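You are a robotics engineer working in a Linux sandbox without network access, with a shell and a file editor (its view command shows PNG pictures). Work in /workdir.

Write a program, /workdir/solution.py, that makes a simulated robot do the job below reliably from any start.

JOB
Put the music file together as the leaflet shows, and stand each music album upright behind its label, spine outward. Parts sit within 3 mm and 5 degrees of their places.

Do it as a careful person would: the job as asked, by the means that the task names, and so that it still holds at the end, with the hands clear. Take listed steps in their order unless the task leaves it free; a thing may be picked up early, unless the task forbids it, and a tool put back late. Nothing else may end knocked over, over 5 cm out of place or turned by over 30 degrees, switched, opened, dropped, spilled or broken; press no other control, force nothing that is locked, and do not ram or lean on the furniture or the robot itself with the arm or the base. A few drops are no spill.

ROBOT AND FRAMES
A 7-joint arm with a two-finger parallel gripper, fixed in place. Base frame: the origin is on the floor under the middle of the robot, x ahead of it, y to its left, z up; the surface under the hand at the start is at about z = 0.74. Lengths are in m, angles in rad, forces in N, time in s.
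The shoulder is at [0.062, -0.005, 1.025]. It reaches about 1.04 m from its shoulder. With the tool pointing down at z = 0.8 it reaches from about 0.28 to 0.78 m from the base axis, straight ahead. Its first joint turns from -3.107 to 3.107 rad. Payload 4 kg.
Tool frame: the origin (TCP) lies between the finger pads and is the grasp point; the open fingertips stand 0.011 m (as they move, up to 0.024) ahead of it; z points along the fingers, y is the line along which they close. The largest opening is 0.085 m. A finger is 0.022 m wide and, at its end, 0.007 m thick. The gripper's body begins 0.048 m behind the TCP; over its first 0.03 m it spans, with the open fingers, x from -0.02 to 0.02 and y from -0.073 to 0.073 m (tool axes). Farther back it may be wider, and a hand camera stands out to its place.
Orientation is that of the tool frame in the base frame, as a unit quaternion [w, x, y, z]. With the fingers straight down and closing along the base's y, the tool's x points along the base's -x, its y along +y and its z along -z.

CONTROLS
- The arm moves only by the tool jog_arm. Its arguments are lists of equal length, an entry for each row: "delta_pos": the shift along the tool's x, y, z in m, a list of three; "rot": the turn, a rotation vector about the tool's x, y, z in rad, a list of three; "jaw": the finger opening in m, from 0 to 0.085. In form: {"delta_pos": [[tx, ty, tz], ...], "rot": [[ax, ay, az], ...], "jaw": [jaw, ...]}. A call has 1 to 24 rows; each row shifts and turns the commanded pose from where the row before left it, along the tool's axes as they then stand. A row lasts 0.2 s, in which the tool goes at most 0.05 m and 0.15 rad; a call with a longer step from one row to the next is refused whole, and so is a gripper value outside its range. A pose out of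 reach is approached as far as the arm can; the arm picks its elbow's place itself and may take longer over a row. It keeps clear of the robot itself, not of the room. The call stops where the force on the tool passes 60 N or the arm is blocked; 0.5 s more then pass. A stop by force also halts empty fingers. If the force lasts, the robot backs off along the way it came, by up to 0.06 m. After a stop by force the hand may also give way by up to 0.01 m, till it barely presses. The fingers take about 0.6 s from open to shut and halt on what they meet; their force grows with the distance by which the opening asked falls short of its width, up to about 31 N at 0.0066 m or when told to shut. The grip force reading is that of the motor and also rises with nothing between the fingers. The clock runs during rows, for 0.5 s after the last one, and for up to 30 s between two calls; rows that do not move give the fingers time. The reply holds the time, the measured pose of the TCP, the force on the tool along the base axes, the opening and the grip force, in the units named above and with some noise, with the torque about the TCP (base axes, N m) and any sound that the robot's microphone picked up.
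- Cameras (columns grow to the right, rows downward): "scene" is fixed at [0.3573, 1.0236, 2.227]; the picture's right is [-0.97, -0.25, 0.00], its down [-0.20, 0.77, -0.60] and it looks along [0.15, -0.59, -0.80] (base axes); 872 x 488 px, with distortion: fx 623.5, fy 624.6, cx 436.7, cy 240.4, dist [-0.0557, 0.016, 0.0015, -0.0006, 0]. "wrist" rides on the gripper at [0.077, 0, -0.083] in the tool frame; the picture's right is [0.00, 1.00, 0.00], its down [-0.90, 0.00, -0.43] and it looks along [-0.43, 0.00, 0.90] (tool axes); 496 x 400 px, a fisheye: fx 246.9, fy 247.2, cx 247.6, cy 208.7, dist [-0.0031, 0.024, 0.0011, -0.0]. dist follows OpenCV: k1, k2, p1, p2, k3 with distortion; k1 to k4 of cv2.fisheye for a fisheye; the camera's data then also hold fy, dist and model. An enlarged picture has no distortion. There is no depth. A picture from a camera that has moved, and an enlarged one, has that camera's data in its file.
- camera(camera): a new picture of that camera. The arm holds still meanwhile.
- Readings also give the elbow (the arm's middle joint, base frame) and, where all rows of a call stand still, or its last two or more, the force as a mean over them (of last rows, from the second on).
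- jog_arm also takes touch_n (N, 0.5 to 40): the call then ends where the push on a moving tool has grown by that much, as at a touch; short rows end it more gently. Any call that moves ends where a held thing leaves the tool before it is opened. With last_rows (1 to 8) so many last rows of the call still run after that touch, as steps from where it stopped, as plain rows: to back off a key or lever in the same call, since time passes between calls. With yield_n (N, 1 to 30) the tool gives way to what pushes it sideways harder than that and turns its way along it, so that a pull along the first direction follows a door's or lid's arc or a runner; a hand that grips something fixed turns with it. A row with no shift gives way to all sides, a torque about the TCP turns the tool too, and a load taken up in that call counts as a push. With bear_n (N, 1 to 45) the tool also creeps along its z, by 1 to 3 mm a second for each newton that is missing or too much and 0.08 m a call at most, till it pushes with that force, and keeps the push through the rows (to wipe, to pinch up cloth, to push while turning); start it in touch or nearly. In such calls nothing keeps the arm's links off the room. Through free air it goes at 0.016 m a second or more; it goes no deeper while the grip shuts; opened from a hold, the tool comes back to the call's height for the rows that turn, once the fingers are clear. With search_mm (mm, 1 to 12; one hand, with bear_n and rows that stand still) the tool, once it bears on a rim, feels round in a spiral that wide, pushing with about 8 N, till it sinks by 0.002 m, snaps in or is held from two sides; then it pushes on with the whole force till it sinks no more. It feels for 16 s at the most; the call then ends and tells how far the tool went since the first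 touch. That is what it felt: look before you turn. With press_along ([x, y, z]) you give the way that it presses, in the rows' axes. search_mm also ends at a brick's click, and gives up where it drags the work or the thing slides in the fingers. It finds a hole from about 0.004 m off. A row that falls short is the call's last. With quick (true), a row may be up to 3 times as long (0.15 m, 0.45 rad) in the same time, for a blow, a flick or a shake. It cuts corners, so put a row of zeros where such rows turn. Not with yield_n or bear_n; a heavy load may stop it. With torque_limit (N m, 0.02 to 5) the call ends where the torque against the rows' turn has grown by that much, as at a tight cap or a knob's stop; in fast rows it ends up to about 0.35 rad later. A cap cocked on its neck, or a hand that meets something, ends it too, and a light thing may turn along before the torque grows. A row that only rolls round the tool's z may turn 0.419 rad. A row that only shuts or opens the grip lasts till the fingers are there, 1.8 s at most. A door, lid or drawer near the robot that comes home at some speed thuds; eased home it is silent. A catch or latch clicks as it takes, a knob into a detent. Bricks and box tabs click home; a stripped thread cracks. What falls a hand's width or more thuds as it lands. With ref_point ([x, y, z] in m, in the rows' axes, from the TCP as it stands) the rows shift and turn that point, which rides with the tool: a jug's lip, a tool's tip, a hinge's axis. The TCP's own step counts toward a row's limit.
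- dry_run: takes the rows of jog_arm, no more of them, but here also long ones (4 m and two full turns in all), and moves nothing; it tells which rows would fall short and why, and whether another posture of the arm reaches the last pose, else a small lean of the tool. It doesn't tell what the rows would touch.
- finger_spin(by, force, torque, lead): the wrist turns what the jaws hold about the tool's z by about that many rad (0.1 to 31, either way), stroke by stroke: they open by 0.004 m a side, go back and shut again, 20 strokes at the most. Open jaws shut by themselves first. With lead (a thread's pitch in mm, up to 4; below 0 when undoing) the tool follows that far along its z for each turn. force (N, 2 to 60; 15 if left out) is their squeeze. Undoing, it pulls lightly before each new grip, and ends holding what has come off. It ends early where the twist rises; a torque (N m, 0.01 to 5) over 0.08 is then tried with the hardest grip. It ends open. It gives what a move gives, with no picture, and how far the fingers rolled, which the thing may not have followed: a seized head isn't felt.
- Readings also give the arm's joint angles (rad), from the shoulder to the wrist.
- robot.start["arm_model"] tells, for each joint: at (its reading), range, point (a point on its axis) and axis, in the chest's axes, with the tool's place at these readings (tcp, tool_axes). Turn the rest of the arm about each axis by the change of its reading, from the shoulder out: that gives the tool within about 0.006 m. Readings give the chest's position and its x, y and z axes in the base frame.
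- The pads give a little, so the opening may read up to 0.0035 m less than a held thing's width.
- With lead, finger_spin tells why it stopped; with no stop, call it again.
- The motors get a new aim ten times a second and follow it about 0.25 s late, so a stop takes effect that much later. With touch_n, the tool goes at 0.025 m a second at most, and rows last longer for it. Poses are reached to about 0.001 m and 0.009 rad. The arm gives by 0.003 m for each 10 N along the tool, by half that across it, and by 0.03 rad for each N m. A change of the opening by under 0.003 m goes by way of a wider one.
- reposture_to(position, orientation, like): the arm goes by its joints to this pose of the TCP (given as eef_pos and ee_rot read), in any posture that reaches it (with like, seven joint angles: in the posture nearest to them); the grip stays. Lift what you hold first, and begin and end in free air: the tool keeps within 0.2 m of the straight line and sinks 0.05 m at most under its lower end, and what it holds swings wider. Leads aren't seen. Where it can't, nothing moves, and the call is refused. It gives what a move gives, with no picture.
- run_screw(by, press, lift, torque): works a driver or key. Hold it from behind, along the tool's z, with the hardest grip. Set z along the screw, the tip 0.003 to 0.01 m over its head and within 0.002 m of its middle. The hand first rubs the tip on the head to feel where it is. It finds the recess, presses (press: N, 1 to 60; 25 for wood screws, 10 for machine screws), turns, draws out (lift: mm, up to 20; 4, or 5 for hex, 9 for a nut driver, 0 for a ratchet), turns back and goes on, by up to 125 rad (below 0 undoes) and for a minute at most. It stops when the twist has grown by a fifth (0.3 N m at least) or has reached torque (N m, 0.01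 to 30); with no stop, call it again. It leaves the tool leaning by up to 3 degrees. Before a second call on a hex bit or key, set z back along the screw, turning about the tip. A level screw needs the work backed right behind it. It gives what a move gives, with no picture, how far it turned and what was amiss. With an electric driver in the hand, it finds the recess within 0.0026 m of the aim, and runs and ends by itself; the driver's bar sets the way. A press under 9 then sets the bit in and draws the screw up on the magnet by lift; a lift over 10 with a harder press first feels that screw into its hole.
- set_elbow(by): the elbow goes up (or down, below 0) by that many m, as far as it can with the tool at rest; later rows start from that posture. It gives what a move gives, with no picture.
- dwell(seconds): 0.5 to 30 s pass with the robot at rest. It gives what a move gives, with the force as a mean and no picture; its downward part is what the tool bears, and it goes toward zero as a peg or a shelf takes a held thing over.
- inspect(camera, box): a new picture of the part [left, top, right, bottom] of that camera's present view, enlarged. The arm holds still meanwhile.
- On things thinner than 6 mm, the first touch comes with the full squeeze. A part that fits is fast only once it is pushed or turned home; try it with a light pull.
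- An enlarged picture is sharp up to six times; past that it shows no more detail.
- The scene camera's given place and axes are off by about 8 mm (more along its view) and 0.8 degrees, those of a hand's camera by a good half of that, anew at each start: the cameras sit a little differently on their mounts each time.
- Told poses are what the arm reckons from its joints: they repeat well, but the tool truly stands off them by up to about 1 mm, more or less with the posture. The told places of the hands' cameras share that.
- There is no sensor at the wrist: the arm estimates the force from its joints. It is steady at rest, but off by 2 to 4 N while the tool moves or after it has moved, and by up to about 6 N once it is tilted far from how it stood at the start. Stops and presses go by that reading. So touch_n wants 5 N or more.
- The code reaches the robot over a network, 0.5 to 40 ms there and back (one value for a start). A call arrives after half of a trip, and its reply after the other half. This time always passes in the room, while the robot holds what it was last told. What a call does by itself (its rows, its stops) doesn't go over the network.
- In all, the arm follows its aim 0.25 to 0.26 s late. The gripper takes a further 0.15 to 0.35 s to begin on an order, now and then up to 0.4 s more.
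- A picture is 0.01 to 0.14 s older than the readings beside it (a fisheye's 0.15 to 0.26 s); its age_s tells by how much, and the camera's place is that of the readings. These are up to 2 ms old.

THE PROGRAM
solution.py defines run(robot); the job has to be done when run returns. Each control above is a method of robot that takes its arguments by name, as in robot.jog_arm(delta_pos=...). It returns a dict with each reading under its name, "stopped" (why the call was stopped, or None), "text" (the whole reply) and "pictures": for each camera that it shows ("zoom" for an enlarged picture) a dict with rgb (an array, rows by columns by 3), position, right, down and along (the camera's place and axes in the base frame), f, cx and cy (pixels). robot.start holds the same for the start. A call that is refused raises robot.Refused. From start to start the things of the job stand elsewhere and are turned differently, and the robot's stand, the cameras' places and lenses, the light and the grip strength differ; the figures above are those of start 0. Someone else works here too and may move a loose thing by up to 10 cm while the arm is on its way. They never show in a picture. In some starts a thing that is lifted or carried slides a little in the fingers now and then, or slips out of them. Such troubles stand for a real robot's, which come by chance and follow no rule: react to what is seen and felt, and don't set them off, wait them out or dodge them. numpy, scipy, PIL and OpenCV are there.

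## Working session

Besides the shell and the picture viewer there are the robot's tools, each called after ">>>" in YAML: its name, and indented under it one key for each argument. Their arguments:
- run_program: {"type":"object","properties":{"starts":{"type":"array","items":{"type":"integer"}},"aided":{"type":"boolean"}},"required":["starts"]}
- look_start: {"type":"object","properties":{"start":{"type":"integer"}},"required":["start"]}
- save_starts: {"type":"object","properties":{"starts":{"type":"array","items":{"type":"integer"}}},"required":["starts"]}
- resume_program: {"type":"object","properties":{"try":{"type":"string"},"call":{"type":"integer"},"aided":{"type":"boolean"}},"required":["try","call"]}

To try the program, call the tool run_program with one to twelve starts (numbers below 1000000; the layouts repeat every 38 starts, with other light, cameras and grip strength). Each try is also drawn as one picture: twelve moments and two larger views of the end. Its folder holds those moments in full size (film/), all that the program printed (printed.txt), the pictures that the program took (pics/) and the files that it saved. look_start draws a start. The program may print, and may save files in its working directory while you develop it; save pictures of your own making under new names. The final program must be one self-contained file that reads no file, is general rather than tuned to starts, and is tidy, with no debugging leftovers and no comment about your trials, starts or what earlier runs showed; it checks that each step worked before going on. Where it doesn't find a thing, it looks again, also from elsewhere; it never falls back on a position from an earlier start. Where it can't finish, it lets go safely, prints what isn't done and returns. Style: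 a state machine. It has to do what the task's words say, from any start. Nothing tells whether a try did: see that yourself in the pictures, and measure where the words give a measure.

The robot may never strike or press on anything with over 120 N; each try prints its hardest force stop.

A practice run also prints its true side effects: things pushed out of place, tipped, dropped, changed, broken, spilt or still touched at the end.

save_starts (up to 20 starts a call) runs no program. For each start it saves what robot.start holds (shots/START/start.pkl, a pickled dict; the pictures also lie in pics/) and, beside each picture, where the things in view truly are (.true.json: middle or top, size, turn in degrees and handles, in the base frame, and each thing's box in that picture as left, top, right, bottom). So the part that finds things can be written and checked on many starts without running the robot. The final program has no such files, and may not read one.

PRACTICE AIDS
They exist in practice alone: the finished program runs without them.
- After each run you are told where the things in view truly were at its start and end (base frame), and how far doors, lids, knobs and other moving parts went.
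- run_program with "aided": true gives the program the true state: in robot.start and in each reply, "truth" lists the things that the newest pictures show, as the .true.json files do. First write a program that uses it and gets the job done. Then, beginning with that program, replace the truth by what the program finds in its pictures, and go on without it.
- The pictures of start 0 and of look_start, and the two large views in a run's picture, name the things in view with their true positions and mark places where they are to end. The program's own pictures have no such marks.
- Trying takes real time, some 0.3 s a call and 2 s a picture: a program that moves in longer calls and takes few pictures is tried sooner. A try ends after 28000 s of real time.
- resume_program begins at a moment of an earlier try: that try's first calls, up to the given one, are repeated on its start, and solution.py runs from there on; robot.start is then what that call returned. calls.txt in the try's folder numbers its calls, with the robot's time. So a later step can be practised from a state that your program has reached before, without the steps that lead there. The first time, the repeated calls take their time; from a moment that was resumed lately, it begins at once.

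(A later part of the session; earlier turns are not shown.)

```bash
cd /workdir; ls runs | tail -30; for d in runs/035_*; do echo $d; ls $d | head -8 | tr '\n' ' '; echo; done; nproc; free -g
```

```text
027_start46
028_start46
029_start58
030_start53
031_start46
032_start61
032_start62
032_start63
032_start64
032_start65
032_start66
032_start67
032_start68
032_start70
032_start71
032_start88
032_start93
034_start63
035_start41
035_start46
035_start48
035_start50
035_start53
035_start55
035_start58
035_start60
035_start63
035_start66
035_start67
035_start93
runs/035_start41
log.txt pics printed.txt solution.py v001.pkl v002.pkl v003.pkl v004.pkl 
runs/035_start46
calls.txt film film.png log.txt pics printed.txt solution.py v001.pkl 
runs/035_start48
log.txt pics printed.txt solution.py v001.pkl v002.pkl v003.pkl v004.pkl 
runs/035_start50
calls.txt film film.png log.txt pics printed.txt solution.py v001.pkl 
runs/035_start53
calls.txt film film.png log.txt pics printed.txt solution.py v001.pkl 
runs/035_start55
log.txt pics printed.txt solution.py v001.pkl v002.pkl v003.pkl v004.pkl 
runs/035_start58
log.txt pics printed.txt solution.py v001.pkl v002.pkl v003.pkl v004.pkl 
runs/035_start60
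log.txt pics printed.txt solution.py v001.pkl v002.pkl v003.pkl v004.pkl 
runs/035_start63
log.txt pics printed.txt solution.py v001.pkl v002.pkl v003.pkl v004.pkl 
runs/035_start66
calls.txt film film.png log.txt pics printed.txt solution.py v001.pkl 
runs/035_start67
log.txt pics printed.txt solution.py v001.pkl v002.pkl v003.pkl v004.pkl 
runs/035_start93
calls.txt film film.png log.txt pics printed.txt solution.py v001.pkl 
2
               total        used        free      shared  buff/cache   available
Mem:               3           0           2           0           0           3
Swap:              0           0           0
```

```bash
cd /workdir/dev; cat build.sh; cat s/a_geometry.py s/b_shapes.py
```

```text
#!/bin/bash
cd /workdir; cat dev/s/[a-e]_*.py > solution.py
if [ "$1" != final ]; then cat dev/z_debug.py >> solution.py; [ -n "$1" ] && echo "$1" >> solution.py; fi
python3 -c "exec(compile(open('solution.py').read(),'solution.py','exec'))" && wc -l solution.py
"""Put the music file together and stand each album upright behind its label.

Lengths are in mm and angles in degrees, except at the calls to the robot. Poses are 4 x 4
matrices. The hand camera finds everything by fitting edge models to its pictures.
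"""
import enum
import itertools
from dataclasses import dataclass

import cv2
import numpy as np
from scipy.ndimage import map_coordinates, maximum_filter1d, uniform_filter
from scipy.optimize import differential_evolution, least_squares
from scipy.spatial.transform import Rotation

inv = np.linalg.inv
norm = np.linalg.norm


# ---------------------------------------------------------------- poses

def frame(axes, origin):
    pose = np.eye(4)
    pose[:3, :3], pose[:3, 3] = axes, origin
    return pose


def shift(x=0.0, y=0.0, z=0.0):
    return frame(np.eye(3), (x, y, z))


def twist(values):
    """The pose given by three shifts and a rotation vector."""
    return frame(cv2.Rodrigues(np.radians(np.array(values[3:6], float)))[0], values[:3])


def untwist(pose):
    return np.r_[pose[:3, 3], Rotation.from_matrix(pose[:3, :3]).as_rotvec(degrees=True)]


def roll(angle):
    return twist((0, 0, 0, angle, 0, 0))


def pitch(angle):
    return twist((0, 0, 0, 0, angle, 0))


def yaw(angle):
    return twist((0, 0, 0, 0, 0, angle))


def heading(pose):
    return np.degrees(np.arctan2(pose[1, 0], pose[0, 0]))


def leaning(tool):
    """How far the fingers are from pointing straight down."""
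    return np.degrees(np.arctan2(norm(tool[:2, 2]), -tool[2, 2]))


def apply(pose, points):
    return np.asarray(points, float) @ pose[:3, :3].T + pose[:3, 3]


def distance(a, b):
    return norm(a[:3, 3] - b[:3, 3])


def pointing(lean=0.0):
    """Fingers down with the camera on the far side, leaning so that they point ahead."""
    return pitch(-lean) @ np.diag([1.0, -1.0, -1.0, 1.0])


# ---------------------------------------------------------------- what the things look like

class Shape:
    """Edge samples of a thing's top faces, the boxes that it fills and where its colour shows.

    The origin is in the middle of the foot. A flat part has its length along x and z up.
    """

    def __init__(self, size, pale=False):
        self.size, self.pale = np.array(size, float), pale
        self.points, self.along, self.inward = (np.zeros((0, 3)) for _ in range(3))
        self.groups, self.boxes = [], np.zeros((0, 2, 3))
        self.painted, self.bare = np.zeros((0, 3)), np.zeros((0, 3))
        self.ends = [self.size * (0.5, 0, 1)]       # what the camera sees of it while it is held

    def edge(self, start, end, inward, count, group=None):
        self.groups += [group or str(inward)] * count
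        start, end = np.array(start, float), np.array(end, float)
        steps = (np.arange(count)[:, None] + 1) / (count + 1)
        self.points = np.r_[self.points, start + (end - start) * steps]
        self.along = np.r_[self.along, [(end - start) / norm(end - start)] * count]
        self.inward = np.r_[self.inward, [inward] * count]

    def block(self, xs, ys, top, sides="", foot=0.0, spacing=7.0, least=2):
        """A box; sides names the edges of its top face that show, in capitals the upper ones."""
        (x0, x1), (y0, y1) = sorted(xs), sorted(ys)
        self.boxes = np.r_[self.boxes, [[(x0, y0, foot), (x1, y1, top)]]]
        rims = {"x": ((x0, y0), (x0, y1), (1, 0, 0)), "X": ((x1, y0), (x1, y1), (-1, 0, 0)),
                "y": ((x0, y0), (x1, y0), (0, 1, 0)), "Y": ((x0, y1), (x1, y1), (0, -1, 0))}
        for start, end, inward in (rims[side] for side in sides):
            count = max(least, int(norm(np.subtract(start, end)) / spacing))
            self.edge((*start, top), (*end, top), inward, count)

    def shoulder(self, front, length, low, high, ys):
        """A wall whose top rises from its front end along a quarter of an ellipse."""
        angles = np.linspace(0, np.pi / 2, 15)
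        curve = np.c_[front + length * (1 - np.cos(angles)), low + (high - low) * np.sin(angles)]
        for index, ((x0, z0), (x1, z1)) in enumerate(zip(curve, curve[1:])):
            self.block((x0, x1), ys, z0)
            if index > 2:
                self.edge((x0, min(ys), z0), (x1, min(ys), z1), (0, 1, 0), 1)
                self.edge((x0, max(ys), z0), (x1, max(ys), z1), (0, -1, 0), 1)

    def ending(self, x, z, slope=0.0):
        """More samples on both sides of a flat part's top edge, just short of its end at x."""
        inner = (x - np.sign(x) * 7, z + 7 * slope)
        for side in (-1, 1):
            y = side * self.size[1] / 2
            self.edge((x, y, z), (inner[0], y, inner[1]), (0, -side, 0), 2, f"ending {x}")

    def corners(self):
        low, high = self.boxes[:, 0].min(0), self.boxes[:, 1].max(0)
        return np.array(list(itertools.product(*zip(low, high))))

    def covers(self, points, margin=0.0):
        """Which points lie within the shape, or within a margin round it."""
        low, high = self.boxes[:, 0] - margin, self.boxes[:, 1] + margin
        return ((points[:, None] >= low) & (points[:, None] <= high)).all(2).any(1)

    def skin(self, count):
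        """Points strewn over a flat part's faces and front edge, each with its area as a vector."""
        length, thickness, height = self.size
        x, z = (np.arange(count)[:, None] * (0.754878, 0.569840) % 1 * (length, height)).T
        sides, front = np.arange(count) % 2 * 2 - 1, np.linspace(0, self.boxes[0, 1, 2], count // 20)
        points = np.r_[np.c_[x - length / 2, sides * thickness / 2, z], [(-length / 2, 0, z) for z in front]]
        areas = np.r_[np.outer(sides, (0, 2 * length * height / count, 0)),
                      [(-thickness * front[1], 0, 0)] * len(front)]
        return points[self.covers(points)], areas[self.covers(points)]


def slab_shape(length, thickness, height):
    shape = Shape((length, thickness, height))
    shape.block((-length / 2, length / 2), (-thickness / 2, thickness / 2), height, "xXyY",
                spacing=length / 14, least=4)
    shape.ending(-length / 2, height)
    shape.ending(length / 2, height)
    shape.painted = np.array([(x * length, 0, height) for x in np.linspace(-0.45, 0.45, 10)])
    shape.bare = np.array([(x, 0, height) for x in (-length / 2 - 6, length / 2 + 6)])
    return shape


def label_shape():
    shape = slab_shape(24, 3, 62)
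    shape.painted = np.array([(x, 0, z) for x in (-10, -4, 4, 10) for z in (60, 44, 24)])
    shape.bare = np.array([(x, 0, z) for x in (-17, 17) for z in (60, 44)])
    shape.ends = [(12, 0, 0), (-12, 0, 62)]
    return shape


def divider_shape():
    shape = Shape((157, 4, 125))
    shape.shoulder(-78.5, 103, 75, 125, (-2, 2))
    shape.block((24.5, 78.5), (-2, 2), 125, "XyY", spacing=9, least=4)
    shape.edge((-75.7, -2, 87), (-75.7, 2, 87), (1, 0, 0), 3)
    shape.ending(-75.7, 87, slope=1.5)
    shape.ending(78.5, 125)
    shape.painted = np.array([(x, 0, 125) for x in np.linspace(10, 74, 8)])
    shape.bare = np.array([(85, 0, 125)])
    return shape


def file_shape():
    shape = Shape((180, 166, 141), pale=True)
    shape.block((-82.9, -77.9), (-76, 76), 87, "xX")
    shape.block((-90, -82.9), (-83, 83), 48)
    shape.block((85.3, 90.3), (-72, 72), 60, "xX")
    for y in DIVIDER_SLOTS:
        for side in (-1, 1):
            shape.block((-77.9, -72), (y + 2.5 * side, y + 5.5 * side), 85, "XyY")
            shape.block((68.3, 80.3), (y + 2.5 * side, y + 5.5 * side), 60, "xyY")
        shape.block((-90, -87.2), (y - 6.2, y + 6.2), 80, "xXyY", foot=48)
    for side in (-1, 1):
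        wall = (78 * side, 83 * side)
        shape.block((-90, -84), (74 * side, 83 * side), 80)
        shape.shoulder(-84, 118.5, 84, 141, wall)
        shape.block((34.5, 90.3), wall, 141, "XyY")
        for rail in ((75.3, 80.3), (85.3, 90.3)):
            shape.block(rail, (73 * side, 78 * side), 137, "xX")
    return shape


def rack_shape():
    shape = Shape((120, 179.2, 31), pale=True)
    shape.block((-60, 60), (-89.6, 89.6), 6)
    for y, side in itertools.product(range(-80, 81, 40), (-1, 1)):
        shape.block((-60, 60), (y + 2.4 * side, y + 9.6 * side), 31, "xXyY", spacing=15)
    return shape


def book_block_shape():
    shape = Shape((150, 214, 51), pale=True)
    shape.block((-75, 75), (-107, 107), 6)
    for y in np.arange(-103.5, 104, 23):
        shape.block((-75, 75), (y - 3.5, y + 3.5), 51, "xXyY", spacing=15)
    return shape


DIVIDER_SLOTS = (-48, -16, 16, 48)
COMPARTMENTS = (64, 32, 0, -32, -64)
FILE = file_shape()
PANEL = slab_shape(155, 4, 160)
DIVIDER = divider_shape()
LABEL = label_shape()
ALBUM_LYING = slab_shape(210, 14, 148)
ALBUM_STANDING = slab_shape(148, 14, 210)
RACK = rack_shape()
BOOK_BLOCK = book_block_shape()
STRIP = slab_shape(48, 36, 14)      # the piece of the label strip round one label's foot

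# Hue, its spread, and the least and the most saturation.
COLOURS = {"red": (0, 12, 0.5, 1), "yellow": (48, 8, 0.55, 1), "green": (127, 20, 0.36, 1),
           "blue": (220, 16, 0.42, 1), "purple": (268, 20, 0.35, 1),
           "pink": (10, 14, 0.18, 0.5), "copper": (14, 16, 0.15, 0.8)}
ALBUM_COLOURS = ("red", "yellow", "green", "blue", "purple")
```

```bash
cd /workdir/dev; cat s/c_vision.py
```

```text
# ---------------------------------------------------------------- seeing

CAMERA_MOUNT = shift(77, 0, -83) @ pitch(-25.5) @ yaw(90)


def entry(origin, rays, boxes):
    """After how many of its own lengths each ray from the origin enters one of the boxes."""
    rays = np.where(abs(rays) < 1e-9, 1e-9, rays)[:, None]
    first, second = (boxes[:, 0] + 0.2 - origin) / rays, (boxes[:, 1] - 0.2 - origin) / rays
    enter, leave = np.minimum(first, second).max(2), np.maximum(first, second).min(2)
    return np.where((enter < leave) & (leave > 0), enter, np.inf).min(1)


class View:
    """A picture of the hand camera. lens holds the error of its mount and focal length."""

    def __init__(self, picture, opening, lens, balance):
        self.image = cv2.GaussianBlur(np.float32(picture["rgb"] * balance), (0, 0), 0.7)
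        axes = np.array([picture["right"], picture["down"], picture["along"]]).T
        self.told = frame(Rotation.from_matrix(axes).as_matrix(),
                          np.multiply(picture["position"], 1000))
        self.tool = self.told @ inv(CAMERA_MOUNT)
        self.focal = np.array([picture["f"], picture.get("fy", picture["f"])])
        self.centre = np.array([picture["cx"], picture["cy"]])
        self.fisheye = np.r_[1, picture["dist"]] if picture.get("model") == "fisheye" else None
        self.lens = lens
        half = opening / 2
        self.hand = np.array([[(-13, half - 0.5, -25), (13, half + 14, 26)],
                              [(-13, -half - 14, -25), (13, 0.5 - half, 26)],
                              [(-21, half - 0.5, -45), (21, half + 36, -17)],
                              [(-21, -half - 36, -45), (21, 0.5 - half, -17)],
                              [(-22, -76, -160), (22, 76, -46)]])

    def camera(self, lens=None):
        return self.told @ twist(self.lens if lens is None else lens)

    def project(self, points, lens=None):
        lens = self.lens if lens is None else lens
        local = apply(inv(self.camera(lens)), points)
        if self.fisheye is None:
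            scale = 1 / np.maximum(local[..., 2], 1e-3)
        else:
            radius = np.hypot(local[..., 0], local[..., 1]) + 1e-9
            angle = np.arctan2(radius, local[..., 2])
            scale = angle * np.polyval(self.fisheye[::-1], angle ** 2) / radius
        return self.centre + local[..., :2] * scale[..., None] * self.focal * (1 + lens[6] / 100)

    def contains(self, pixels, margin=4):
        size = np.array(self.image.shape[1::-1])
        return ((pixels > margin) & (pixels < size - 1 - margin)).all(-1)

    def rays(self, step=1):
        """The directions in which the pixels of an enlarged picture look, at a depth of one."""
        rows, columns = np.mgrid[:self.image.shape[0]:step, :self.image.shape[1]:step]
        flat = (np.dstack([columns, rows]) - self.centre) / self.focal / (1 + self.lens[6] / 100)
        return np.dstack([flat, np.ones(rows.shape)]) @ self.camera()[:3, :3].T

    def reach(self, rays, solids):
        """After how many of their own lengths rays meet the hand or a (shape, pose) solid."""
        eye, flat = self.camera()[:3, 3], rays.reshape(-1, 3)
        bodies = [(self.hand, self.tool)] + [(shape.boxes, pose) for shape, pose in solids]
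        return np.min([entry(apply(inv(pose), eye), flat @ pose[:3, :3], boxes)
                       for boxes, pose in bodies], 0).reshape(rays.shape[:-1])

    def shows(self, points, solids=()):
        """Which points lie in the picture, behind neither the hand nor a solid."""
        return self.contains(self.project(points)) & (self.reach(points - self.camera()[:3, 3], solids) >= 1)

    def sample(self, pixels):
        rows_columns = [pixels[..., 1], pixels[..., 0]]
        return np.stack([map_coordinates(self.image[..., channel], rows_columns, order=1,
                                         mode="nearest") for channel in range(3)], -1)


def likeness(rgb, colour):
    """From 0 to 1, how much pixels have the named colour."""
    hsv = cv2.cvtColor(np.float32(rgb).reshape(-1, 1, 3), cv2.COLOR_RGB2HSV)
    hue, saturation, value = np.moveaxis(hsv.reshape(np.shape(rgb)), -1, 0)
    middle, spread, palest, deepest = COLOURS[colour]
    off = abs((hue - middle + 180) % 360 - 180) / spread
    return (np.clip(3 - 2 * off, 0, 1) * np.clip((value - 18) / 14, 0, 1)
            * np.clip(1 + np.minimum(saturation - palest, deepest - saturation) / 0.1, 0, 1))


class Scan:
    """Scores a shape at every shift within the plane of a pose, for several turns about its z."""

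    def __init__(self, shape, pose, views, span, turns, step, colour=None, solids=()):
        self.pose, self.views, self.step, self.colour = pose, views, step, colour
        self.turns, self.solids, self.layers = turns, solids, {}
        self.span = np.ceil(np.divide(span, step)).astype(int)
        outline = np.r_[shape.points, shape.painted, shape.bare]
        rim = np.max([abs(apply(yaw(turn), outline)[:, :2]).max(0) for turn in turns], 0)
        self.rim = (rim / step).astype(int) + 2
        self.scores = np.array([np.float32(self.score(shape, yaw(turn))) for turn in turns])
        self.layers.clear()

    def places(self, span, height):
        xs, ys = np.mgrid[-span[0]:span[0] + 1, -span[1]:span[1] + 1] * self.step
        return apply(self.pose, np.stack([xs, ys, np.full(xs.shape, height)], -1))

    def layer(self, height):
        """The pictures laid onto a plane: edge strength in eight directions, then the colour."""
        height = round(height / self.step) * self.step
        if height in self.layers:
            return self.layers[height]
        points = self.places(self.span + self.rim, height)
        size, coarse = points.shape[:2], points[::4, ::4]
        edges, paint = np.zeros((8, *size), np.float32), np.ones(size, np.float32)
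        seen = np.zeros(size, np.float32)
        for view in self.views:
            rays = coarse - view.camera()[:3, 3]
            shown = view.shows(coarse.reshape(-1, 3), self.solids).reshape(coarse.shape[:2])
            shown &= norm(rays[..., :2], axis=2) < -1.3 * rays[..., 2]
            if not shown.any():
                continue
            shown = shown.repeat(4, 0).repeat(4, 1)[:size[0], :size[1]]
            flat = cv2.remap(view.image, np.float32(view.project(points)), None, cv2.INTER_LINEAR)
            dx, dy = np.gradient(cv2.GaussianBlur(flat, (0, 0), 0.6), axis=(0, 1))
            xx, xy, yy = (dx * dx).sum(2), (dx * dy).sum(2), (dy * dy).sum(2)
            steep = [np.sqrt(np.maximum(xx * c * c + 2 * xy * c * s + yy * s * s, 0))
                     for c, s in np.float32([(np.cos(a), np.sin(a)) for a in np.arange(8) * np.pi / 8])]
            for k in range(8):
                edges[k] += shown * np.maximum(steep[k] - steep[k - 4], 0) / (steep[k] + 8)
            if self.colour:
                paint = np.where(shown, np.minimum(paint, likeness(flat, self.colour)), paint)
            seen += shown
        lacking = np.maximum(min(2, len(self.views)) - seen, 0)
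        self.layers[height] = np.float16(np.r_[edges + 0.15 * lacking, [paint * seen]] / (seen + lacking))
        return self.layers[height]

    def mean(self, points, channels):
        total = np.zeros(2 * self.span + 1, np.float32)
        for point, channel in zip(points, channels):
            x, y = self.rim + np.round(point[:2] / self.step).astype(int)
            total += self.layer(point[2])[channel, x:x + total.shape[0], y:y + total.shape[1]]
        return total / max(1, len(points))

    def score(self, shape, turn):
        """High only where the edges on all sides show, and the colour fills the shape alone."""
        points, inward = apply(turn, shape.points), apply(turn, shape.inward)
        directions = np.round(np.arctan2(inward[:, 1], inward[:, 0]) * 8 / np.pi).astype(int) % 8
        sides = [np.equal(shape.groups, group) for group in sorted(set(shape.groups))]
        score = np.exp(np.average([np.log(self.mean(points[side], directions[side]) + 0.05)
                                   for side in sides], 0, [side.sum() ** 0.5 for side in sides]))
        if self.colour:
            paint = self.mean(apply(turn, shape.painted), itertools.repeat(8))
            spill = self.mean(apply(turn, shape.bare), itertools.repeat(8))
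            score = score * (0.1 + 0.9 * paint) * (1 - 0.7 * spill)
        return score

    def best(self, taken=(), margin=12):
        """The best (pose, score) that keeps off the footprints of some (shape, pose) solids."""
        places, scores = self.places(self.span, 0), self.scores
        for shape, pose in taken:
            off = abs(apply(inv(pose), places)[..., :2]) - shape.size[:2] / 2
            scores = scores * (off.max(2) > (12 if shape is LABEL else margin))
        k, i, j = np.unravel_index(scores.argmax(), scores.shape)
        return frame(self.pose[:3, :3], places[i, j]) @ yaw(self.turns[k]), float(scores[k, i, j])


class Matches:
    """The edges that a view shows within some mm of where a shape's edges are expected."""

    def __init__(self, shape, pose, view, radius, solids=()):
        points = apply(pose, shape.points)
        index = np.flatnonzero(view.shows(points, [(shape, pose), *solids]))
        self.view, self.expected = view, len(index)
        pixels = view.project(points[index])
        along = view.project(apply(pose, (shape.points + 0.1 * shape.along)[index])) - pixels
        inward = view.project(apply(pose, (shape.points + 0.1 * shape.inward)[index])) - pixels
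        along /= norm(along, axis=1, keepdims=True) + 1e-12
        normal = along[:, ::-1] * (-1, 1)
        normal *= np.where((inward * normal).sum(1) < 0, -1, 1)[:, None]
        self.scale = view.focal[0] / norm(points - view.camera()[:3, 3], axis=1).mean()
        extent = max(2.0, radius * self.scale)
        offsets = np.arange(-extent - 1.5, extent + 1.51, 0.5)
        across = pixels[:, None] + normal[:, None] * offsets[:, None]
        profile = np.mean([view.sample(across + k * along[:, None]) for k in (-1.5, 0, 1.5)], 0)
        slope, offsets = (profile[:, 4:] - profile[:, :-4]) / 2, offsets[3:-3]
        slope = slope.mean(2) if shape.pale else norm(slope, axis=2) / np.sqrt(3)
        before, top, after = slope[:, :-2], slope[:, 1:-1], slope[:, 2:]
        peaks = top * (top >= np.maximum(before, after)) * np.exp(-0.5 * (offsets / extent) ** 2)
        peak = peaks.argmax(1)
        before, top, after = (part[np.arange(len(peak)), peak] for part in (before, top, after))
        found = peaks.max(1) > 1.5
        offset = offsets[peak] + (before - after) / np.minimum(before - 2 * top + after, -1e-6) / 4
        self.index, self.normal = index[found], normal[found]
        self.points = shape.points[self.index]
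        self.pixels = (pixels + normal * offset[:, None])[found]
        self.weight = np.minimum(top[found] / 8, 1)

    def misses(self, pose, lens=None):
        """How far the edges found lie from those of the shape at this pose, in mm."""
        pixels = self.view.project(apply(pose, self.points), lens)
        return ((pixels - self.pixels) * self.normal).sum(1) / self.scale

    def tolerance(self):
        return max(0.25, 0.45 / self.scale)


def robust_solve(misses, weights, values, sigmas):
    """Gauss-Newton with Cauchy weights, and a prior that draws the values toward zero."""
    values, free = np.array(values, float), np.flatnonzero(sigmas)
    prior = np.diag(1 / np.square(np.array(sigmas, float)[free]))
    for _ in range(5):
        now = misses(values)
        slopes = np.array([(misses(values + 0.01 * unit) - now) / 0.01
                           for unit in np.eye(len(values))[free]])
        weighted = slopes * weights / (1 + (now / 2) ** 2)
        values[free] -= np.linalg.solve(weighted @ slopes.T + prior,
                                        weighted @ now + prior @ values[free])
    return values


def fit(shape, pose, views, sigmas, radii=(1.5, 1.0, 0.7), solids=()):
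    """Refine a pose. Also gives the share of the edges in view that are where they should be."""
    values = np.zeros(6)
    for radius in radii:
        sets = [Matches(shape, pose @ twist(values), view, radius, solids) for view in views]

        def misses(values):
            return np.concatenate([m.misses(pose @ twist(values)) / m.tolerance() for m in sets])

        values = robust_solve(misses, np.concatenate([m.weight for m in sets]), values, sigmas)
    support = (abs(misses(values)) < 2.5).sum() / max(12, sum(m.expected for m in sets))
    return pose @ twist(values), support


def calibrate(views, poses, lens):
    """Find the camera's error from views of the file and its pose in each. Gives the true pose."""
    sigmas = np.r_[4, 4, 8, 0.7, 0.7, 0.7, 0.3, 9, 9, 9, 0, 0, 2, [0.3] * 3 * len(views)]
    values = np.r_[lens, np.zeros(len(sigmas) - 7)]
    start = shift(*poses[0][:3, 3]) @ yaw(heading(poses[0]))

    def placed(values):
        return [shift(*play) @ start @ twist(values[7:13]) for play in values[13:].reshape(-1, 3)]

    def misses(values):
        return np.concatenate([m.misses(pose, values[:7]) / m.tolerance()
                               for m, pose in zip(sets, placed(values))])

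    for radius in (1.0, 1.0, 0.7):
        sets = [Matches(FILE, pose, view, radius) for view, pose in zip(views, poses)]
        for _ in range(2):
            values = robust_solve(misses, np.concatenate([m.weight for m in sets]) / 4, values, sigmas)
        lens[:], poses = values[:7], placed(values)
    support = (abs(misses(values)) < 2.5).sum() / max(1, sum(m.expected for m in sets))
    return start @ twist(values[7:13]), support


def end_evidence(shape, pose, view, drops, end, back, colour):
    """For each drop below the pose, how clearly the part's edge runs up to this end and stops."""
    def pixels(offset):
        return view.project(apply(pose, np.add(end, offset)) - drops[:, None] * (0, 0, 1))

    def colours(steps, side):
        return view.sample(tip[:, None] + back[:, None] * steps[:, None] + across[:, None] * side)

    def contrast(a, b):
        difference = norm(a - b, axis=-1)
        return difference / (difference + 20)

    def stripe(steps):
        half = shape.size[1] / 2
        sides = [np.max([contrast(colours(steps, side * inner), colours(steps, side * (half + 1.3)))
                         for inner in (0, half - 0.5)], 0) for side in (-1, 1)]
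        return (np.minimum(*sides) * (likeness(colours(steps, 0), colour) if colour else 1)).mean(1)

    tip = pixels((0, 0, 0))
    across, back = pixels((0, 1, 0)) - tip, pixels(back) - tip
    back /= norm(back, axis=1, keepdims=True)
    near, far = np.linspace(0.4, 1.4, 4), np.linspace(1.5, 6, 6)
    stops = [np.maximum(stripe(steps) - stripe(-steps) + 0.15, 0)
             for steps in (part * norm(across, axis=1).mean() for part in (near, far))]
    cut = np.mean([contrast(colours(np.array([2.0]), side), colours(np.array([-2.0]), side))[:, 0]
                   for side in np.array([-0.2, 0, 0.2]) * shape.size[1]], 0)
    return cut * np.sqrt(stops[0] * stops[1]) * view.contains(tip)


def plate_cue(shape, pose, view, drops, colour):
    """For each drop, how clearly a plate's top edge ends where its far corner would be."""
    evidence = end_evidence(shape, pose, view, drops, shape.ends[0], (-1, 0, 0), None)
    return (evidence + maximum_filter1d(evidence, 13)) / 2


def label_cue(shape, pose, view, drops, colour):
    """For each drop, how clearly a label's lit face lies between its shaded top and its foot."""
    blur = 1.3      # the step in brightness shows this much too high
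    points = apply(pose, shape.size * (0.5, 0, 1)) - (drops[:, None] - blur) * (0, 0, 1)
    tip = view.project(points)
    across, down = (view.project(points + way) - tip for way in (pose[:3, 1], (0, 0, -1)))
    down *= (norm(across, axis=1) / norm(down, axis=1))[:, None]
    face, top = (view.sample(tip[:, None] + side * down[:, None] * np.linspace(0.4, 2, 6)[:, None])
                 for side in (1, -1))
    lit, shaded = face.max(2).mean(1), top.max(2).mean(1)
    head = likeness(face, colour).mean(1) * np.maximum(lit - shaded, 0) / (lit + 10)
    foot = end_evidence(shape, pose, view, drops, shape.ends[0], (0, 0, 1), colour)
    return head * (0.3 + maximum_filter1d(foot, 41))


def album_cue(shape, pose, view, drops, colour):
    """For each drop, how well the width at which an album's top face would show fits its edges."""
    length, width, top = shape.size
    x, _, height = apply(inv(pose), view.camera()[:3, 3]) - (0, 0, top)
    xs, ys = np.linspace(18, min(length / 2 - 10, x + 22), 24), np.arange(-13, 13, 0.1)
    points = np.stack(np.broadcast_arrays(xs[:, None], ys, top), -1)
    middles = np.arange(-2.5, 2.6, 0.05)[:, None]
    half = (width - 0.2) / 2 * height / (height + drops)
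    best = np.zeros(len(drops))
    for turn in np.arange(-1, 1.1, 0.25):
        colours = view.sample(view.project(apply(pose @ yaw(turn), points)))
        slope = np.quantile(norm(colours[:, 4:] - colours[:, :-4], axis=2), 0.25, 0)
        left, right = (np.interp(middles + side * half, ys[2:-2], slope / (slope + 100))
                       for side in (-1, 1))
        best = np.maximum(best, np.sqrt(left * right).max(0))
    return best


def find_colour(views, colour, places, allowed):
    """The place of a grid round which the views agree best on a colour, and how well they do."""
    shares = np.sort([likeness(view.sample(view.project(places)), colour) for view in views], 0)
    score = uniform_filter(shares[:2].mean(0) * allowed, (5, 5, 1))
    index = np.unravel_index(score.argmax(), score.shape)
    return places[index], score[index]


def fit_outline(shape, views, colour, near):
    """The pose of a box's middle, any way up, that fits its patch of colour in each view.

    Also gives the typical miss in mm.
    """
    angles = np.radians(np.arange(0, 360, 15))
    ways = np.array([np.cos(angles), np.sin(angles)])
    corners = shape.corners() - shape.corners().mean(0)
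    patches = []
    for view in views:
        mask = np.uint8(likeness(view.image, colour) > 0.3)
        contours, _ = cv2.findContours(mask, cv2.RETR_EXTERNAL, cv2.CHAIN_APPROX_SIMPLE)
        if not contours:
            return shift(*near), np.inf
        extents = (max(contours, key=cv2.contourArea)[:, 0] @ ways).max(0)
        patches.append((view, extents, view.focal[0] / norm(view.camera()[:3, 3] - near)))

    def misses(values):
        points, blur = apply(twist(values), corners), values[6]
        return np.concatenate([((view.project(points) @ ways).max(0) - extents) / scale + blur
                               for view, extents, scale in patches] + [[3 * blur]])

    def solve(values, loss):
        return least_squares(misses, values, loss=loss, f_scale=0.4, max_nfev=25)

    starts = [np.r_[untwist(shift(*near) @ yaw(turn) @ roll(tilt) @ pitch(spin)), 0]
              for turn in range(0, 360, 60) for tilt, spin in ((25, 0), (70, 0), (35, 90))]
    best = min((solve(start, "soft_l1") for start in starts), key=lambda found: found.cost)
    best = solve(best.x, "cauchy")
    return twist(best.x), np.quantile(abs(best.fun), 0.7)


def right_way_up(middle, view):
    """A label's pose from that of its middle: -y toward the view, the lettering running down z."""
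    if apply(inv(middle), view.camera()[:3, 3])[1] > 0:
        middle = middle @ yaw(180)
    xs, zs = np.mgrid[-9:9:0.2, -29:29:0.2]
    face = view.sample(view.project(apply(middle, np.dstack([xs, np.full(xs.shape, -1.5), zs]))))
    ink = norm(face - np.median(face, (0, 1)), axis=2)
    _, _, stats, centres = cv2.connectedComponentsWithStats(np.uint8(ink > np.quantile(ink, 0.95) / 2))
    left, _, width, _, area = stats[1:].T
    heavy_side = area @ (centres[1:, 0] - left - (width - 1) / 2)    # capitals begin with their stems
    head = middle[2, 2] if abs(middle[2, 2]) > 0.85 else heavy_side
    return middle @ pitch(0 if head > 0 else 180) @ shift(z=-LABEL.size[2] / 2)


class Stain:
    """Where an enlarged view shows a colour for which none of the known solids accounts."""

    def __init__(self, view, colour, solids, alike):
        def depth(solids, spread):
            coarse = cv2.erode(np.float32(view.reach(view.rays(4), solids)), np.ones((spread, spread)))
            return cv2.resize(coarse, None, fx=4, fy=4, interpolation=cv2.INTER_NEAREST)[:rows, :columns]

        rows, columns = view.image.shape[:2]
        shown = 2 * likeness(view.image, colour) - 1
        self.view, self.depth = view, depth(solids, 3)
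        self.gain = np.where(np.isfinite(depth(alike, 3)), np.minimum(shown, 0), shown)
        self.gain = cv2.GaussianBlur(self.gain, (0, 0), 1.5)

    def at(self, points):
        """From -1 to 1, how much the view speaks for the colour being at these points."""
        pixels = self.view.project(points)
        inside = self.view.contains(pixels)
        column, row = np.moveaxis(np.where(inside[..., None], pixels + 0.5, 0).astype(int), -1, 0)
        camera = self.view.camera()
        depth = (points - camera[:3, 3]) @ camera[:3, 2]
        return self.gain[row, column] * (inside & (depth < self.depth[row, column] + 8))

    def cover(self, points, areas):
        """The solid angle in which surface points cover the colour, less that in which they miss it."""
        rays = points - self.view.camera()[:3, 3]
        angles = np.maximum(-(rays * areas).sum(-1), 0) / (rays * rays).sum(-1) ** 1.5
        return (angles * self.at(points)).sum(-1)


def evolve(shape, stains, starts, floor, count, rounds):
    """Breed poses of a flat part's middle until one covers the stains. Also gives how much."""
    points, areas = shape.skin(count)
    points -= shape.size * (0, 0, 0.5)

    def axes(turns):
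        return Rotation.from_rotvec(turns, degrees=True).as_matrix() @ starts[0][:3, :3]

    def cost(values):
        turned = np.swapaxes(axes(values[3:].T), 1, 2)
        placed = points @ turned + values[:3].T[:, None]
        sunk = np.maximum(floor - placed[..., 2].min(1), 0)
        return 0.005 * sunk - sum(stain.cover(placed, areas @ turned) for stain in stains)

    first = [np.r_[start[:3, 3], untwist(start @ inv(starts[0]))[3:]] for start in starts]
    best = differential_evolution(cost, [(-2000, 2000)] * 3 + [(-200, 200)] * 3, init=first, maxiter=rounds,
                                  strategy="randtobest1bin", mutation=(0.4, 0.9), recombination=0.9,
                                  tol=0, seed=0, polish=False, updating="deferred", vectorized=True)
    return frame(axes(best.x[3:]), best.x[:3]), -best.fun


def scatter(pose, sigmas, count):
    """The pose, and others strewn round it."""
    return [pose] + [pose @ twist(step) for step in np.random.default_rng(0).normal(0, sigmas, (count, 6))]


def fit_stains(shape, stains, middle, floor, before):
    """Refine the pose of a flat part's middle. Of the ways round that fit, take the nearest to before."""
    def merit(found):
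        return found[1] * (1 - 0.0005 * norm(untwist(inv(before) @ found[0])[3:]))

    ways = [middle @ yaw(turn) @ pitch(spin) for turn in (0, 180) for spin in (0, 90, 180, 270)]
    middle, _ = max((evolve(shape, stains, scatter(way, (12, 12, 12, 8, 8, 8), 30), floor, 500, 40)
                     for way in ways), key=merit)
    return evolve(shape, stains, scatter(middle, (3, 3, 3, 2, 2, 2), 24), floor, 3000, 40)


def head_first(middle, stains):
    """The pose of a flat-lying album's middle, turned so that its title is near its head."""
    def ink(pose):
        side = np.sign(pose[2, 1]) * ALBUM_STANDING.size[1] / 2
        title = apply(pose, [(x, side, z) for x in range(-30, 31, 2) for z in range(56, 80, 2)])
        shown = np.concatenate([stain.at(title) for stain in stains])
        return np.mean(1 - shown[shown != 0]) if shown.any() else 0.3

    return max((middle, middle @ roll(180)), key=ink)


def read_order(view, beyond):
    """The albums' colours from left to right in the leaflet's largest drawing, or None."""
    rows, columns = np.indices(view.image.shape[:2])
    camera, rays = inv(beyond) @ view.camera(), view.rays() @ beyond[:3, :3]
    ahead = camera[0, 3] + rays[..., 0] * camera[2, 3] / np.maximum(-rays[..., 2], 1e-3) > 0
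    masks = {colour: np.float32((likeness(view.image, colour) > 0.5) & ahead) for colour in ALBUM_COLOURS}
    window = int(view.focal[0] * 0.15)
    paper = np.float32(view.image.min(2) > 0.7 * view.image.max(2))
    amount = np.min([cv2.blur(mask, (window, window)) for mask in masks.values()], 0)
    amount *= cv2.blur(paper, (2 * window, 2 * window)) > 0.5
    if amount.max() < 0.01:
        return None
    row, column = np.unravel_index(cv2.blur(amount, (window // 2, window // 2)).argmax(), rows.shape)
    near = np.hypot(rows - row, columns - column) < 0.75 * window
    middles = {}
    for colour, mask in masks.items():
        count, _, stats, centres = cv2.connectedComponentsWithStats(np.uint8(mask * near))
        if count < 2:
            return None
        middles[colour] = centres[1 + stats[1:, cv2.CC_STAT_AREA].argmax(), 0]
    gaps = np.diff(sorted(middles.values()))
    return sorted(middles, key=middles.get) if gaps.min() > 0.4 * np.median(gaps) else None


class Eye:
    """Takes the hand camera's pictures."""

    def __init__(self, robot, arm):
        self.robot, self.arm = robot, arm
        self.lens, self.balance = np.zeros(7), np.ones(3)
        self.first = self.view(robot.start["pictures"]["wrist"])

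    def view(self, picture):
        return View(picture, self.arm.opening, self.lens, self.balance)

    def wide(self):
        return self.view(self.robot.camera(camera="wrist")["pictures"]["wrist"])

    def close(self, points):
        """An enlarged picture of the part of the view that holds these points."""
        pixels = self.first.project(apply(self.first.tool @ inv(self.arm.aim), points))
        size = np.array(self.first.image.shape[1::-1])
        low, high = np.clip(pixels.min(0) - 12, 0, size), np.clip(pixels.max(0) + 12, 0, size)
        half = np.clip((high - low).max(), 100, 300) / 2
        middle = np.clip((low + high) / 2, half, size - half)
        box = [int(value) for value in np.r_[middle - half, middle + half]]
        return self.view(self.robot.inspect(camera="wrist", box=box)["pictures"]["zoom"])
```

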